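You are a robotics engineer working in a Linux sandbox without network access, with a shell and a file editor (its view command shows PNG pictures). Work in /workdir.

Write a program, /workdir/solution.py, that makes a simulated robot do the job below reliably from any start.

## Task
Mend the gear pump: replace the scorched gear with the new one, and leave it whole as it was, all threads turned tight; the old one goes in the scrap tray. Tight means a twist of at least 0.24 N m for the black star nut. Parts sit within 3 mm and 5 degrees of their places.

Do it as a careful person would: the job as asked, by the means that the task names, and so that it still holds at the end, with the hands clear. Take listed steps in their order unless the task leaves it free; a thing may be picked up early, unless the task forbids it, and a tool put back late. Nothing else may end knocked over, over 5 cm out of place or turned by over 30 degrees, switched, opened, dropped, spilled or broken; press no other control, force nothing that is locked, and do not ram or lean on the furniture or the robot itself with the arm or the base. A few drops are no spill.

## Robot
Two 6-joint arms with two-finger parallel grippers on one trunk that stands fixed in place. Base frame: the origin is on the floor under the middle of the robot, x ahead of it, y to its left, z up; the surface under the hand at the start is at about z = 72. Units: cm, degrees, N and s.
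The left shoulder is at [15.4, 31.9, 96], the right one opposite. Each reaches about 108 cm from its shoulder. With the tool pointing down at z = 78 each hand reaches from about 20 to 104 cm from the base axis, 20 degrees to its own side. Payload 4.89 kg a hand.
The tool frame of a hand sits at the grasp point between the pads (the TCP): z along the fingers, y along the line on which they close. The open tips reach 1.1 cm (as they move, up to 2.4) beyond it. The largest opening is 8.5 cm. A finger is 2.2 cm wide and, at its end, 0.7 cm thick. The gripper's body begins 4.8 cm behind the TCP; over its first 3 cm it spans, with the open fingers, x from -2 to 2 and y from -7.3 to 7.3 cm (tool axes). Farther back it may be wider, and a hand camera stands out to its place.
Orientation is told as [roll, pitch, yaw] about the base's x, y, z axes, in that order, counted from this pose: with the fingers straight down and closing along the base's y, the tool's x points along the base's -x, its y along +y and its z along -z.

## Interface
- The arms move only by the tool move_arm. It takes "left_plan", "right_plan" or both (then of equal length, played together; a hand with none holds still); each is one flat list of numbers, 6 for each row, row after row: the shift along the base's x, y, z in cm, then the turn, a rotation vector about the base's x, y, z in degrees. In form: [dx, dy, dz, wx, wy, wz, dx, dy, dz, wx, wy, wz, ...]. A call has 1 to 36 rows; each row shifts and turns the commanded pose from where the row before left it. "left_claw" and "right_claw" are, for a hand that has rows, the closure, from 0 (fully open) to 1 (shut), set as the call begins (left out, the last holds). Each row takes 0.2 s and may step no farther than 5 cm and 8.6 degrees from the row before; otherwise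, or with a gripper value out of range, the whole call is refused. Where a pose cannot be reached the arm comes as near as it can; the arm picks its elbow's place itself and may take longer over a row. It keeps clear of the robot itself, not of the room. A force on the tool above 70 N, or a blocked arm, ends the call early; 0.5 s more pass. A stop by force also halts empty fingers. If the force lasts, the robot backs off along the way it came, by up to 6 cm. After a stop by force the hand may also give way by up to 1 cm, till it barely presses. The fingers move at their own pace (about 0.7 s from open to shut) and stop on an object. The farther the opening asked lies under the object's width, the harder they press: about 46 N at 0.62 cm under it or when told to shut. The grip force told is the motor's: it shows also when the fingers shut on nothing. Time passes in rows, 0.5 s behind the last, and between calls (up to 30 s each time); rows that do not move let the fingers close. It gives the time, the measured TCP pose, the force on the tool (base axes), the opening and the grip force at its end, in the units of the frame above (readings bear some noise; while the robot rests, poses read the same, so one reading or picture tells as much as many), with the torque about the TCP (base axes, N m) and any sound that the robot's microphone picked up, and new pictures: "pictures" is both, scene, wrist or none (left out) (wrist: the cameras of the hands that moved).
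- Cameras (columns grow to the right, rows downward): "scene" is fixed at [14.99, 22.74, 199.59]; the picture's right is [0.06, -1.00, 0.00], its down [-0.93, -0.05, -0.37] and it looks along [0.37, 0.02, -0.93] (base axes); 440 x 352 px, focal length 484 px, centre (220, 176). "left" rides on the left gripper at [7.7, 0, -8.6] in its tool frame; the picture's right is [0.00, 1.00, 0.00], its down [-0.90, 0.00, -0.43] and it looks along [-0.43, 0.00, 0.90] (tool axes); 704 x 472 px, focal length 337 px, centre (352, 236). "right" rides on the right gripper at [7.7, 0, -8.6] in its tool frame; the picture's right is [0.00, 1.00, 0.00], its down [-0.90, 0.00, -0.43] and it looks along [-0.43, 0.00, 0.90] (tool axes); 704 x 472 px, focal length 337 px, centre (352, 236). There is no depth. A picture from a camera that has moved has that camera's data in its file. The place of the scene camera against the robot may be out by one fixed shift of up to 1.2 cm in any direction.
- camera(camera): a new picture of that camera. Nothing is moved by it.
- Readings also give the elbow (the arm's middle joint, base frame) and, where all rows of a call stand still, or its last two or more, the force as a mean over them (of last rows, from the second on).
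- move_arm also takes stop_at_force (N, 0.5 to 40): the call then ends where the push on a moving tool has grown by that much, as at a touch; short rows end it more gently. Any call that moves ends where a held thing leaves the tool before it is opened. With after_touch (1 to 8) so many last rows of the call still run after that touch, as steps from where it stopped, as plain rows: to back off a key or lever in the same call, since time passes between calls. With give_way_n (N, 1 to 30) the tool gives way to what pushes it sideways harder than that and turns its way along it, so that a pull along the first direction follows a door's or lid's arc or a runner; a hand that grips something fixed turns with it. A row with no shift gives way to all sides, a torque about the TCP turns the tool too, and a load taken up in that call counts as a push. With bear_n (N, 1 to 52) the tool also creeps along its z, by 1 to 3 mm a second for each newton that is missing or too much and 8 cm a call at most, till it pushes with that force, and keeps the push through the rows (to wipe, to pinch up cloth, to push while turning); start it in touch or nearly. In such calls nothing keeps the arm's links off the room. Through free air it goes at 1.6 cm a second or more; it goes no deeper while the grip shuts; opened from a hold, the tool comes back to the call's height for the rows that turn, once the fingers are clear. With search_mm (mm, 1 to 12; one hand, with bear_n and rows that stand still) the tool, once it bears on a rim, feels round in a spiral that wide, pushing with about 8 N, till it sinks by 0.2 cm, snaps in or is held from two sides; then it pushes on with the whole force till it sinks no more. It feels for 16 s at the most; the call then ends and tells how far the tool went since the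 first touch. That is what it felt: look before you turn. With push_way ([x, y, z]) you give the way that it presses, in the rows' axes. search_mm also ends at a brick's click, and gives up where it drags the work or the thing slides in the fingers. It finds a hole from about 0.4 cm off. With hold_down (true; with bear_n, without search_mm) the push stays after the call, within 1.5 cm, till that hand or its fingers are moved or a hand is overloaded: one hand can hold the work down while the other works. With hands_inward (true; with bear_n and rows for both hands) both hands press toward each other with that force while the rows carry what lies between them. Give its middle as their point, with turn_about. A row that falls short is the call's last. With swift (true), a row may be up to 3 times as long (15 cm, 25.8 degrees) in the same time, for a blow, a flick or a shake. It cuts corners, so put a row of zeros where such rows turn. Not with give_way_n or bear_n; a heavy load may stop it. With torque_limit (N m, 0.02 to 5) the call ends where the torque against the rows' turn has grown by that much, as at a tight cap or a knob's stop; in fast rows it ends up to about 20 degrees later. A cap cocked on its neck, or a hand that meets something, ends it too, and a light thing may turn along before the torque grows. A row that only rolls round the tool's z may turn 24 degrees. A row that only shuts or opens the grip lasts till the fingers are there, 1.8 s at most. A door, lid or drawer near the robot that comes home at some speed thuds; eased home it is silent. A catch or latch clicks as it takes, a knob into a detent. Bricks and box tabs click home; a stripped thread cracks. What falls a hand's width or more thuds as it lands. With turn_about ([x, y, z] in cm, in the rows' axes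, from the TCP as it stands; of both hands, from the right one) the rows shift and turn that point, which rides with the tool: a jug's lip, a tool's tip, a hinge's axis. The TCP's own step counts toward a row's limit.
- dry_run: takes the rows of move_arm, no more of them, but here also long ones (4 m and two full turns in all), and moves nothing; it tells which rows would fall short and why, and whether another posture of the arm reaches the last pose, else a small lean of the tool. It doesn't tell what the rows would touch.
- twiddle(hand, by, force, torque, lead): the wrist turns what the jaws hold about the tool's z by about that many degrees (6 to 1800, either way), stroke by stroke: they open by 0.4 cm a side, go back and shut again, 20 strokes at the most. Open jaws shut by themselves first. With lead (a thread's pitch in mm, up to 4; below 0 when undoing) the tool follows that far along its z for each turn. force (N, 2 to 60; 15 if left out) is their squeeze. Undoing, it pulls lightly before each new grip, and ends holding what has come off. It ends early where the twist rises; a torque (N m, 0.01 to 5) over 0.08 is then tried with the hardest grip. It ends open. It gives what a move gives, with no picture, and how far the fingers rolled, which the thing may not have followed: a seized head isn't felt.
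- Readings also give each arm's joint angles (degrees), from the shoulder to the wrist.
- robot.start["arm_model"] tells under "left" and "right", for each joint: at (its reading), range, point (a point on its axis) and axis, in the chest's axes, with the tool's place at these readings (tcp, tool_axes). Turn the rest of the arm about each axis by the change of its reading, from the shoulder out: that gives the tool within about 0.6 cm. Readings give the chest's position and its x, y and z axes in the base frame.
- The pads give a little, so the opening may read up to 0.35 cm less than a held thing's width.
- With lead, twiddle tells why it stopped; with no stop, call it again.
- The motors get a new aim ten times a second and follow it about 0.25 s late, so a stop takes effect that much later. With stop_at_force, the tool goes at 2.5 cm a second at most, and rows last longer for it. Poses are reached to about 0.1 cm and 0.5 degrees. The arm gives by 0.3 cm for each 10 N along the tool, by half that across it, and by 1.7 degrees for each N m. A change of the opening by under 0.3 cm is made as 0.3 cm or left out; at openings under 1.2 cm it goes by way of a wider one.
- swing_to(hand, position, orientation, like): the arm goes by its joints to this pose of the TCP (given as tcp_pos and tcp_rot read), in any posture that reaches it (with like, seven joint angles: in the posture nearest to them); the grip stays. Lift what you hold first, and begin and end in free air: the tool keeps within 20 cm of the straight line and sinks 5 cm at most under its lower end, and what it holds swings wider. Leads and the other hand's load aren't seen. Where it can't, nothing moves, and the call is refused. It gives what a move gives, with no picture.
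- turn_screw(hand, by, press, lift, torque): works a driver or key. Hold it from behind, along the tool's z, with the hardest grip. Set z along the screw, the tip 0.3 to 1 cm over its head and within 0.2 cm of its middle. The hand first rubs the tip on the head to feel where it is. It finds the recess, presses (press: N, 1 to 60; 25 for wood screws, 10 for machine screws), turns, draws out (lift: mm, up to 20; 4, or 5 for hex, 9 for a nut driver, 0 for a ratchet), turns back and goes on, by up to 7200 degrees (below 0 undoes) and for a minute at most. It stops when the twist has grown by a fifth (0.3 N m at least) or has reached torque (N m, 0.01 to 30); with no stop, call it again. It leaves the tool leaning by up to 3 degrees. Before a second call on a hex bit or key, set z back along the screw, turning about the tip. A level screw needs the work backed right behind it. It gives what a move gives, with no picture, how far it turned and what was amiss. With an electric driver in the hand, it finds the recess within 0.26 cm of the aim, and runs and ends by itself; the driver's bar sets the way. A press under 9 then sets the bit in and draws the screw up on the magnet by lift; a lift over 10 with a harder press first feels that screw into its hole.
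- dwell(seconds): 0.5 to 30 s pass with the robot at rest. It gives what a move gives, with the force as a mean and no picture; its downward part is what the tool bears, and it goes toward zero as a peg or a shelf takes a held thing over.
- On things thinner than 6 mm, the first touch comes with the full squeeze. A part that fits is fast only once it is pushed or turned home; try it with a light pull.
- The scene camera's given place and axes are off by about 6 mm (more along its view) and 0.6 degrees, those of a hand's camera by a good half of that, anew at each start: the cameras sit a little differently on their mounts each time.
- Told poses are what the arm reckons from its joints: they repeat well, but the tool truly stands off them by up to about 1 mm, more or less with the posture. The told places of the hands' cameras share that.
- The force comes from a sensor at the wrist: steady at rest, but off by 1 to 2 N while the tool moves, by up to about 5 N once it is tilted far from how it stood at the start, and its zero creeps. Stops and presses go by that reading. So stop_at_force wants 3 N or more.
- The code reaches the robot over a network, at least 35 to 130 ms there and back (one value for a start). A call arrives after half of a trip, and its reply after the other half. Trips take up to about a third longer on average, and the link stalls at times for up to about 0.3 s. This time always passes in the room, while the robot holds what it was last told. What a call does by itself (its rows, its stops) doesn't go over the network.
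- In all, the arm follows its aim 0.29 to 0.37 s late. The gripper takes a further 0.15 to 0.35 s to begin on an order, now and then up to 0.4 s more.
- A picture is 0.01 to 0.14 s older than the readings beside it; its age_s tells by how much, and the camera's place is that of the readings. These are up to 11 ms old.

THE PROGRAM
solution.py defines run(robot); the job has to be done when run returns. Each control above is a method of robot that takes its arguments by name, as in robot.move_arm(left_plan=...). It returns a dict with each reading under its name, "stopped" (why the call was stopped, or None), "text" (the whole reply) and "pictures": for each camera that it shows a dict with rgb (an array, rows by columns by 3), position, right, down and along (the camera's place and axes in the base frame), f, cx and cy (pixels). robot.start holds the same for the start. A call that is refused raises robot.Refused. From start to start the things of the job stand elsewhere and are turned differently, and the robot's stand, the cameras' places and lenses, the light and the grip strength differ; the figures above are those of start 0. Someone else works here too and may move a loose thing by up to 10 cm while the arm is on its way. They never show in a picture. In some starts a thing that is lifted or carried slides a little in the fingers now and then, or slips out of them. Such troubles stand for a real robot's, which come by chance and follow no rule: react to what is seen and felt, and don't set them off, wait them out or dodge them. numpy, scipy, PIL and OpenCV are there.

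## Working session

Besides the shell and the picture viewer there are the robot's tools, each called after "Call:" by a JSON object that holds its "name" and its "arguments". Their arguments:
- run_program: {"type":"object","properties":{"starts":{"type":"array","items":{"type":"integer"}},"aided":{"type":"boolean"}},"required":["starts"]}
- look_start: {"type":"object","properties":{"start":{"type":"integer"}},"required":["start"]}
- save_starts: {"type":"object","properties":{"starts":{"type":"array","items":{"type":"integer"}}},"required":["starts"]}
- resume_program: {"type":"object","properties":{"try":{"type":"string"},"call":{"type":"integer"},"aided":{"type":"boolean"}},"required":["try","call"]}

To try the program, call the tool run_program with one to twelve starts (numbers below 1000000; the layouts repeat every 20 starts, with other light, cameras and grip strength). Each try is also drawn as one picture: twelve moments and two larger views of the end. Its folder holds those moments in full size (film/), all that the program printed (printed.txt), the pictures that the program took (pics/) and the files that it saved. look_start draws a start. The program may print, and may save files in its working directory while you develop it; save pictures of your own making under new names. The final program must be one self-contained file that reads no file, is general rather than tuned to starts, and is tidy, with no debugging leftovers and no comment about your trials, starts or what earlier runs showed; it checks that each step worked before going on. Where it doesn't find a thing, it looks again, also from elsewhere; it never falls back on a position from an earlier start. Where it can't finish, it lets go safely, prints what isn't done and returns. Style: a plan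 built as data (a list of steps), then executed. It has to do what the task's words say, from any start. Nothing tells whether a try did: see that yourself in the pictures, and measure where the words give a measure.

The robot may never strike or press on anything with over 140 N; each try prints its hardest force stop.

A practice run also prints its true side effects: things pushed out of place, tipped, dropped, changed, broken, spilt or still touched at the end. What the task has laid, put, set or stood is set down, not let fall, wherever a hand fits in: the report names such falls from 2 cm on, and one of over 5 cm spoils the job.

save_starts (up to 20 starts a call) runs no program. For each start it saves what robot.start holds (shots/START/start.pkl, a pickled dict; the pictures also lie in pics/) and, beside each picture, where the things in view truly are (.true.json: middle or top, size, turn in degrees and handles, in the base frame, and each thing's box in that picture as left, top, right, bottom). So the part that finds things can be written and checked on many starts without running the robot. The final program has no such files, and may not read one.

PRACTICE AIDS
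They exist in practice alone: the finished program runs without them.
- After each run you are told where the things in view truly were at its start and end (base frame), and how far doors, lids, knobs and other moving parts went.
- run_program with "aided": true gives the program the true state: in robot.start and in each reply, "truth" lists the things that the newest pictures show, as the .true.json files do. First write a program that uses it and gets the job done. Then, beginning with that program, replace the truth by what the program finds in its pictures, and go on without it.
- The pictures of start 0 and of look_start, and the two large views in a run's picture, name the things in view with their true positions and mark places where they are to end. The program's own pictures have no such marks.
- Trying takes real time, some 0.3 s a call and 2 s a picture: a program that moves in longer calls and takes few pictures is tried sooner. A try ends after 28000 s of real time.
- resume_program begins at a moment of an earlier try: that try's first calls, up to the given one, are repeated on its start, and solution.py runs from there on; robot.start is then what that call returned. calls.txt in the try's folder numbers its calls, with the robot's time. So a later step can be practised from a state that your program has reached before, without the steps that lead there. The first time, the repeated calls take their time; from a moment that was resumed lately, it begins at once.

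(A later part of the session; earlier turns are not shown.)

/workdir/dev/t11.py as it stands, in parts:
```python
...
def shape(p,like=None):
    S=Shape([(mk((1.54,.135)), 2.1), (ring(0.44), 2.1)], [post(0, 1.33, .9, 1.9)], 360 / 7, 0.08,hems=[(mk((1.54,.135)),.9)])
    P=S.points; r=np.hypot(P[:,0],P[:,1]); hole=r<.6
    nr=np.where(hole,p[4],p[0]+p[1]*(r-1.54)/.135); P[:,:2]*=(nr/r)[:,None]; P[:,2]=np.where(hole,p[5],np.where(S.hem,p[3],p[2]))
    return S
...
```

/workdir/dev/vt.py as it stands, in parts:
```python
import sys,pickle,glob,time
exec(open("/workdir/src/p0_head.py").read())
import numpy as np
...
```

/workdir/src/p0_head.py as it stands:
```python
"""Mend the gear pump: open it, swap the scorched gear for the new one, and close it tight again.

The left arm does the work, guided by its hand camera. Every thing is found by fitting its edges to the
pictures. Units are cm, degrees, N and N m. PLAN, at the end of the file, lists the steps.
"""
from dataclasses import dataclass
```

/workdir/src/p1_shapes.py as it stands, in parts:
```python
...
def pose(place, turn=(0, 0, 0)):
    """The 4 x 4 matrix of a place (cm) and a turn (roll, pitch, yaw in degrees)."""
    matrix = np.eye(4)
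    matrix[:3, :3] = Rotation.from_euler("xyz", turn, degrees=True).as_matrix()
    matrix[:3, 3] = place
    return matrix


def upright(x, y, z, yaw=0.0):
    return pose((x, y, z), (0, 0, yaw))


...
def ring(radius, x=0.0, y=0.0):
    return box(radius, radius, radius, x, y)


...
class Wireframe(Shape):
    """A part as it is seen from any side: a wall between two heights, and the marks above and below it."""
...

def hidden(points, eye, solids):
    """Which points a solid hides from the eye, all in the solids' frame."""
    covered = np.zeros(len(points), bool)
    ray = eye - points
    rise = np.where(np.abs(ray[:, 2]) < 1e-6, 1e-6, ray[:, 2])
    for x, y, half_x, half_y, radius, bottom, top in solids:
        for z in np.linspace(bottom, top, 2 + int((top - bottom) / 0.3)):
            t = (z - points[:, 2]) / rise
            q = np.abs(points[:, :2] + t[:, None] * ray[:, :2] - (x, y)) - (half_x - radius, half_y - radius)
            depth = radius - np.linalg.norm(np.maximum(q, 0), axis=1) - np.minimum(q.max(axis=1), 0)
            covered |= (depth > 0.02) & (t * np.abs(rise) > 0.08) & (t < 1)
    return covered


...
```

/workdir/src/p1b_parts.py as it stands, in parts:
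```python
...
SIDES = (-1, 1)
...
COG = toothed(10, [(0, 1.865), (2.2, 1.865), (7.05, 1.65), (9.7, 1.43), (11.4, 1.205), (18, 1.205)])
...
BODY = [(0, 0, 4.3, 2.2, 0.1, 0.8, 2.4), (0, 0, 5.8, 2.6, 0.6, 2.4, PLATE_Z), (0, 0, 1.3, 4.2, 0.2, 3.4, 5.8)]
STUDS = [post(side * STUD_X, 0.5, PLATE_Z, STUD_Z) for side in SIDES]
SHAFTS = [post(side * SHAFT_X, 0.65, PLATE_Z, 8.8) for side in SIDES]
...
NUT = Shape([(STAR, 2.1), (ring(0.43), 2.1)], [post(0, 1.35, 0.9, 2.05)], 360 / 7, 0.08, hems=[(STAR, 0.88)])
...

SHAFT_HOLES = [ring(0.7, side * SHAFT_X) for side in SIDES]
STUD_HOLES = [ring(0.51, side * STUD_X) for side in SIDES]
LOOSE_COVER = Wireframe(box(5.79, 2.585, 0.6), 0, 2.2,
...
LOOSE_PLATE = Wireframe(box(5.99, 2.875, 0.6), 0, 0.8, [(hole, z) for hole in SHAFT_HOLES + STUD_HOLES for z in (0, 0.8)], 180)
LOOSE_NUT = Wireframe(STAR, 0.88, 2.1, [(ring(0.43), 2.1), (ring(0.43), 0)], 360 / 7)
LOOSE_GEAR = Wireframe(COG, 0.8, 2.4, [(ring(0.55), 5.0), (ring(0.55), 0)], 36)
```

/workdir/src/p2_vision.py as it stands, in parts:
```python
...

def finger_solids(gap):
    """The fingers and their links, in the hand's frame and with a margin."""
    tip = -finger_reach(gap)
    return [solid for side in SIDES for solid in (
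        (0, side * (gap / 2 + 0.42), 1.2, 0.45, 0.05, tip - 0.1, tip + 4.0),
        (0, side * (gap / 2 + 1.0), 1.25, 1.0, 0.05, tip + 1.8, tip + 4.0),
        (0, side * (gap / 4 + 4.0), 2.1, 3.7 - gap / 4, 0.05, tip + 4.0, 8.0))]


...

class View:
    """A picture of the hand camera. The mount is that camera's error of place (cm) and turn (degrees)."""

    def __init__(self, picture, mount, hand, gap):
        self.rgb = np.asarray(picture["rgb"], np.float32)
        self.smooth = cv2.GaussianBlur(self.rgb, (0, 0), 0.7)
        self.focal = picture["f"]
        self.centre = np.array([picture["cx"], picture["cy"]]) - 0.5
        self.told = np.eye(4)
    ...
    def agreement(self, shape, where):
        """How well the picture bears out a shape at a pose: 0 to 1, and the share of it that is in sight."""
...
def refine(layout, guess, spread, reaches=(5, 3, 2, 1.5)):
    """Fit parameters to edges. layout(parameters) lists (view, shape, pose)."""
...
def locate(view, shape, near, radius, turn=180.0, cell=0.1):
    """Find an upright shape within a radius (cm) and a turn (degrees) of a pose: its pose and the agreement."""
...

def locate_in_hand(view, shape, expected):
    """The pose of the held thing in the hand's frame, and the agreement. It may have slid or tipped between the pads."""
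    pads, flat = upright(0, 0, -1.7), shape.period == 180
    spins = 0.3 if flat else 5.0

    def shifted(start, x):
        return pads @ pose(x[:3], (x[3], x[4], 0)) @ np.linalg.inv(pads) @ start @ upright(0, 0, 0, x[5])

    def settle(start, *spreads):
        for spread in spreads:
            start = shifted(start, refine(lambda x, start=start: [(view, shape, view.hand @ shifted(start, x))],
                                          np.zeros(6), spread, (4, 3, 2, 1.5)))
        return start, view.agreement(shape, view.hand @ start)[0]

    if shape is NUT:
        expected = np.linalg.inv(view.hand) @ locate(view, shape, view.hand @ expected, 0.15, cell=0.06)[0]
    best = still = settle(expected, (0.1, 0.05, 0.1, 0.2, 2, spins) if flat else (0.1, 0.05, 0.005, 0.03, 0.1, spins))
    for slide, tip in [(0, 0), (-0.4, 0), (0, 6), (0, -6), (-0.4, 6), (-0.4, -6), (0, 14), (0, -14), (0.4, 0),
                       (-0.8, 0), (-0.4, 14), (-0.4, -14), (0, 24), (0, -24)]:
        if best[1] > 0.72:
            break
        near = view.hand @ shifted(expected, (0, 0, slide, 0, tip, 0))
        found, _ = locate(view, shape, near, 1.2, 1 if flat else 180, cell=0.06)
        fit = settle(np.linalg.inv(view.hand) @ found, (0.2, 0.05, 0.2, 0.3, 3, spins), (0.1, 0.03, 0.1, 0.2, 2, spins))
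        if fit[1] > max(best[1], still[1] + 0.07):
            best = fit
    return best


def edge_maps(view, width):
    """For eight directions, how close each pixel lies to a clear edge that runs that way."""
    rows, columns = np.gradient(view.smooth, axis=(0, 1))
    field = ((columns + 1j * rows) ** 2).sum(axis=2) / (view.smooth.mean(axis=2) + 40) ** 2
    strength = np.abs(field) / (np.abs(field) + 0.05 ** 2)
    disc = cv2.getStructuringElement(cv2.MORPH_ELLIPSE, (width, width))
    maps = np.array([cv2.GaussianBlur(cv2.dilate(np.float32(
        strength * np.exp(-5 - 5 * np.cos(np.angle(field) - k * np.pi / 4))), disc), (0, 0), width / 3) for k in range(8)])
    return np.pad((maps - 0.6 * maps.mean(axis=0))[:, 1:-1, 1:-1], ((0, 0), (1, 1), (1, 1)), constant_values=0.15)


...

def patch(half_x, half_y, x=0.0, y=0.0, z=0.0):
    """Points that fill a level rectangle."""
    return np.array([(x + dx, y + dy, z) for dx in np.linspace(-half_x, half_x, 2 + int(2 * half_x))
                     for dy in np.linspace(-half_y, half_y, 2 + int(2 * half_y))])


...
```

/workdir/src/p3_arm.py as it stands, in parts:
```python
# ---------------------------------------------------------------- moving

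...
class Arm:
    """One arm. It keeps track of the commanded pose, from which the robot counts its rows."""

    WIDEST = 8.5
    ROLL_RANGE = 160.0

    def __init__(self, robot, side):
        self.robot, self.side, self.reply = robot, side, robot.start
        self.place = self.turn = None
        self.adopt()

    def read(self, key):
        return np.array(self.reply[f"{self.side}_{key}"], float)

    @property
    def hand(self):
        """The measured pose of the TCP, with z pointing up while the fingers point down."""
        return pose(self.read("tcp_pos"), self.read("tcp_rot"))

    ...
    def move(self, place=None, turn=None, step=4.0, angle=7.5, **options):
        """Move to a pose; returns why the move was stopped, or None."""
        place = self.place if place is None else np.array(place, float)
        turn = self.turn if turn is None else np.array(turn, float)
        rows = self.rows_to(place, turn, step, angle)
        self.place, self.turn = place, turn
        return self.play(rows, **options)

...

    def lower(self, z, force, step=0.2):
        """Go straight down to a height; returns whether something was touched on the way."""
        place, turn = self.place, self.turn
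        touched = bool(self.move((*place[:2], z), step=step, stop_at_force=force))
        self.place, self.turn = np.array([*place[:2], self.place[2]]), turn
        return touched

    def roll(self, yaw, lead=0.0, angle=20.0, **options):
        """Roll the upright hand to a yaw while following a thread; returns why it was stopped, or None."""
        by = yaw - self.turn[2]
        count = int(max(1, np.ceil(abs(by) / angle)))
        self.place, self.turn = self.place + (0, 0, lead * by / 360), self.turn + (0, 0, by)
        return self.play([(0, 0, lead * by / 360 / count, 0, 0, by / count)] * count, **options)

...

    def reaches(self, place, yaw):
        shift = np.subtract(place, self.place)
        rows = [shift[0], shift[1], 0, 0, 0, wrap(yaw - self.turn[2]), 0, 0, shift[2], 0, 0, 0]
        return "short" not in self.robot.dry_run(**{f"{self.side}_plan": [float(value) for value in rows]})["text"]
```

```bash
cd /workdir && cp -r src dev/src_ctx3 && python - <<'E'
s=open('src/p2_vision.py').read()
a=s.index('def locate_in_hand'); b=s.index('def edge_maps')
s=s[:a]+'''def locate_in_hand(view, shape, expected):
    """The pose of the held thing in the hand's frame, and the agreement. It may have slid or tipped between the pads."""
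    pads, flat = upright(0, 0, -1.7), shape.period == 180
    spins, sure = (0.3, 0.72) if flat else (5.0, 0.55)

    def shifted(start, x):
        return pads @ pose(x[:3], (x[3], x[4], 0)) @ np.linalg.inv(pads) @ start @ upright(0, 0, 0, x[5])

    def settle(start, *spreads):
        for spread in spreads:
            start = shifted(start, refine(lambda x, start=start: [(view, shape, view.hand @ shifted(start, x))],
                                          np.zeros(6), spread, (4, 3, 2, 1.5)))
        return start, view.agreement(shape, view.hand @ start)[0]

    if shape is NUT:
        expected = np.linalg.inv(view.hand) @ locate(view, shape, view.hand @ expected, 0.15, cell=0.06)[0]
    best = still = settle(expected, (0.1, 0.05, 0.1, 0.2, 2, spins) if flat else (0.1, 0.05, 0.005, 0.03, 0.1, spins))
    starts = [(slide, tip) for slide in (0.4, 0, -0.4, -0.8, -1.2, -1.6) for tip in (0, 6, -6, 14, -14, 24, -24)]
    for slide, tip in sorted(starts, key=lambda start: abs(start[0] + 0.2) + abs(start[1]) / 8)[:24]:
        if best[1] > sure:
            break
        near = view.hand @ shifted(expected, (0, 0, slide, 0, tip, 0))
        found, _ = locate(view, shape, near, 1.2, 1 if flat else 180, cell=0.06)
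        fit = settle(np.linalg.inv(view.hand) @ found, (0.2, 0.05, 0.2, 0.3, 3, spins), (0.1, 0.03, 0.1, 0.2, 2, spins))
        if fit[1] > max(best[1], still[1] + 0.07) and (flat or np.linalg.norm((fit[0] - still[0])[:3, 3]) > 0.3):
            best = fit
    return best


'''+s[b:]
a=s.index('def patch(half_x'); b=s.index('# ---------------------------------------------------------------- moving') if '--- moving' in s else len(s)
s=s[:a]+s[b:]
a=s.index('def finger_solids'); b=s.index('def edge_width') if 'def edge_width' in s else s.index('class View:')
fing=s[a:b]; s=s[:a]+s[b:]
open('src/p2_vision.py','w').write(s)

s=open('src/p1b_parts.py').read()
s=s.replace('STUDS = [post','BASE = (0, 0, 7.7, 4.75, 0.1, 0, 0.8)\nSTUDS = [post')
s=s.replace('''
SHAFT_HOLES =''','''TRAY_WALLS = [(0, 0, 6.5, 5.0, 0.8, 0, 0.4), *[(side * 6.3, 0, 0.2, 5.0, 0.1, 0, 3.0) for side in SIDES],
              *[(0, side * 4.8, 6.5, 0.2, 0.1, 0, 3.0) for side in SIDES]]

SHAFT_HOLES =''')
s+='''WRIST = [(0, 0, 2.0, 4.0, 0.1, 2.6, 8.0), (-7.7, 0, 2.5, 3.0, 0.1, 5.5, 11.0), (0, 0, 4.5, 4.5, 0.1, 8.0, 22.0)]


'''+fing+'''@lru_cache(maxsize=None)
def hand_points(gap):
    """Points all over the fingers, the gripper's body, the camera and the wrist, in the hand's frame."""
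    return np.vstack([cloud(solid, 0.6 if solid[5] < 1 else 2.0) for solid in finger_solids(gap) + WRIST])


'''
s=s.replace("360 / 7)\nLOOSE_GEAR = Wireframe(COG, 0.8, 2.4, [(ring(0.55), 5.0), (ring(0.55), 0)], 36)\n\n\nWRIST","360 / 7)\nLOOSE_GEAR = Wireframe(COG, 0.8, 2.4, [(ring(0.55), 5.0), (ring(0.55), 0)], 36)\n\nWRIST")
open('src/p1b_parts.py','w').write(s)

s=open('src/p1_shapes.py').read()
s=s.replace('''def hidden(points, eye, solids):
''','''def cloud(solid, step):
    """Points that fill a solid."""
    x, y, half_x, half_y, _, bottom, top = solid
    spans = [(x - half_x, x + half_x), (y - half_y, y + half_y), (bottom, top)]
    grid = np.meshgrid(*[np.linspace(low, high, 2 + int((high - low) / step)) for low, high in spans])
    return np.stack(grid, axis=-1).reshape(-1, 3)


def hidden(points, eye, solids):
''')
open('src/p1_shapes.py','w').write(s)
s=open('src/p0_head.py').read()
s=s.replace("from dataclasses import dataclass\n","from dataclasses import dataclass\nfrom functools import lru_cache\nfrom itertools import product\n")
open('src/p0_head.py','w').write(s)

s=open('src/p3_arm.py').read()
a=s.index('    def lower(self'); b=s.index('    def roll(self')
s=s[:a]+'''    def feel(self, place, force, step=0.3):
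        """Go gently to a place; returns whether something was touched on the way."""
        turn = self.turn
        touched = bool(self.move(place, step=step, stop_at_force=force))
        self.turn = turn
        return touched

    def lower(self, z, force, step=0.2):
        """Go straight down to a height; returns whether something was touched on the way."""
        x, y, _ = self.place
        touched = self.feel((x, y, z), force, step)
        self.place[:2] = x, y
        return touched

'''+s[b:]
a=s.index('    def reaches(self')
s=s[:a]+'''    def reaches(self, hand):
        """Whether the arm can come down to a pose of the hand."""
        swing = Rotation.from_matrix(hand[:3, :3] @ pose(self.place, self.turn)[:3, :3].T).as_rotvec(degrees=True)
        rows = [*(hand[:3, 3] + (0, 0, 12) - self.place), *swing, 0, 0, -13, 0, 0, 0, -2, 0, 0, 0, 0, 0]
        return (np.linalg.norm(hand[:2, 3] - self.SHOULDER) > 19
                and "short" not in self.robot.dry_run(**{f"{self.side}_plan": [float(x) for x in rows]})["text"])


'''
s=s.replace("    ROLL_RANGE = 160.0\n","    ROLL_RANGE = 160.0\n    SHOULDER = (15.4, 31.9)  # of the left arm; close under it, the hand would meet the trunk\n")
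open('src/p3_arm.py','w').write(s)
E
sed -n '/^def locate_loose/,/^def balanced/p' src/p2_vision.py | head -5; tail -30 src/p1b_parts.py; tail -8 src/p2_vision.py; grep -h "meet the robot" runs/019_start2[46]/log.txt | cut -c1-330
```

```text
def locate_loose(views, frame, places, possible, rng):
    """Find a part that lies in any attitude near one of many places: random poses climb up the edge maps."""
    poses = np.tile(np.eye(4), (len(places), 1, 1))
    leans = rng.normal(size=(len(places), 3)) * (1, 1, 0) * rng.choice([0, 0.15, 0.5, 1.5], (len(places), 1))
    turns = np.c_[rng.uniform(0, 360, len(places)), rng.choice([0, 0, 0, 90, 180, 180], len(places))]
LOOSE_COVER = Wireframe(box(5.79, 2.585, 0.6), 0, 2.2,
                        [*[(hole, 0) for hole in SHAFT_HOLES + STUD_HOLES], *[(hole, 2.2) for hole in STUD_HOLES],
                         *[(ring(0.95, side * SHAFT_X), 2.6) for side in SIDES]], 180)
LOOSE_PLATE = Wireframe(box(5.99, 2.875, 0.6), 0, 0.8, [(hole, z) for hole in SHAFT_HOLES + STUD_HOLES for z in (0, 0.8)], 180)
LOOSE_NUT = Wireframe(STAR, 0.88, 2.1, [(ring(0.43), 2.1), (ring(0.43), 0)], 360 / 7)
LOOSE_GEAR = Wireframe(COG, 0.8, 2.4, [(ring(0.55), 5.0), (ring(0.55), 0)], 36)

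WRIST = [(0, 0, 2.0, 4.0, 0.1, 2.6, 8.0), (-7.7, 0, 2.5, 3.0, 0.1, 5.5, 11.0), (0, 0, 4.5, 4.5, 0.1, 8.0, 22.0)]


def finger_solids(gap):
    """The fingers and their links, in the hand's frame and with a margin."""
    tip = -finger_reach(gap)
    return [solid for side in SIDES for solid in (
        (0, side * (gap / 2 + 0.42), 1.2, 0.45, 0.05, tip - 0.1, tip + 4.0),
        (0, side * (gap / 2 + 1.0), 1.25, 1.0, 0.05, tip + 1.8, tip + 4.0),
        (0, side * (gap / 4 + 4.0), 2.1, 3.7 - gap / 4, 0.05, tip + 4.0, 8.0))]


def finger_reach(gap):
    """How far the finger tips stand beyond the TCP."""
    return float(np.interp(gap, [2.0, 3.3, 4.5, 5.8, 7.1, 8.5], [2.43, 2.33, 2.19, 1.94, 1.61, 1.1]))


@lru_cache(maxsize=None)
def hand_points(gap):
    """Points all over the fingers, the gripper's body, the camera and the wrist, in the hand's frame."""
    return np.vstack([cloud(solid, 0.6 if solid[5] < 1 else 2.0) for solid in finger_solids(gap) + WRIST])


                bare |= labels == 1 + np.argmax(np.bincount(labels[close], minlength=count)[1:])
        self.bare = cv2.morphologyEx(bare.astype(np.uint8), cv2.MORPH_CLOSE, np.ones((4, 4), np.uint8)) > 0
        self.open = self.bare | ((np.cumsum(self.bare, axis=0) == 0) & self.bare.any(axis=0))

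    def cells(self, points):
        return tuple(np.clip(np.rint((points[:, :2] - self.corner) / self.CELL).astype(int), 0, 2 * self.HALF).T)


   #170 t298  p[27.45 26.83 80.27] r[  0.1  -0.1 -90.3] F[-0.2  0.4 -3.3] Tz0.0 g5.21/41.8 HELD [-0.07  0.05 -1.17] yaw -90.0 tilt 0 left hand out of reach, approached as far as the arm can: row 4 (row 4: the arm would meet the robot's body; short by 1.3 cm and 0.0 degrees)
   #151 t283  p[28.44 36.78 84.46] r[-0.1  0.   0. ] F[0.  0.7 0. ] Tz0.01 g3.28/40.2 HELD [-0.04  0.02 -2.26] yaw -162.0 tilt 0 left hand out of reach, approached as far as the arm can: row 2 (row 2: the arm would meet the robot's body; short by 0.9 cm and 0.0 degrees)
```

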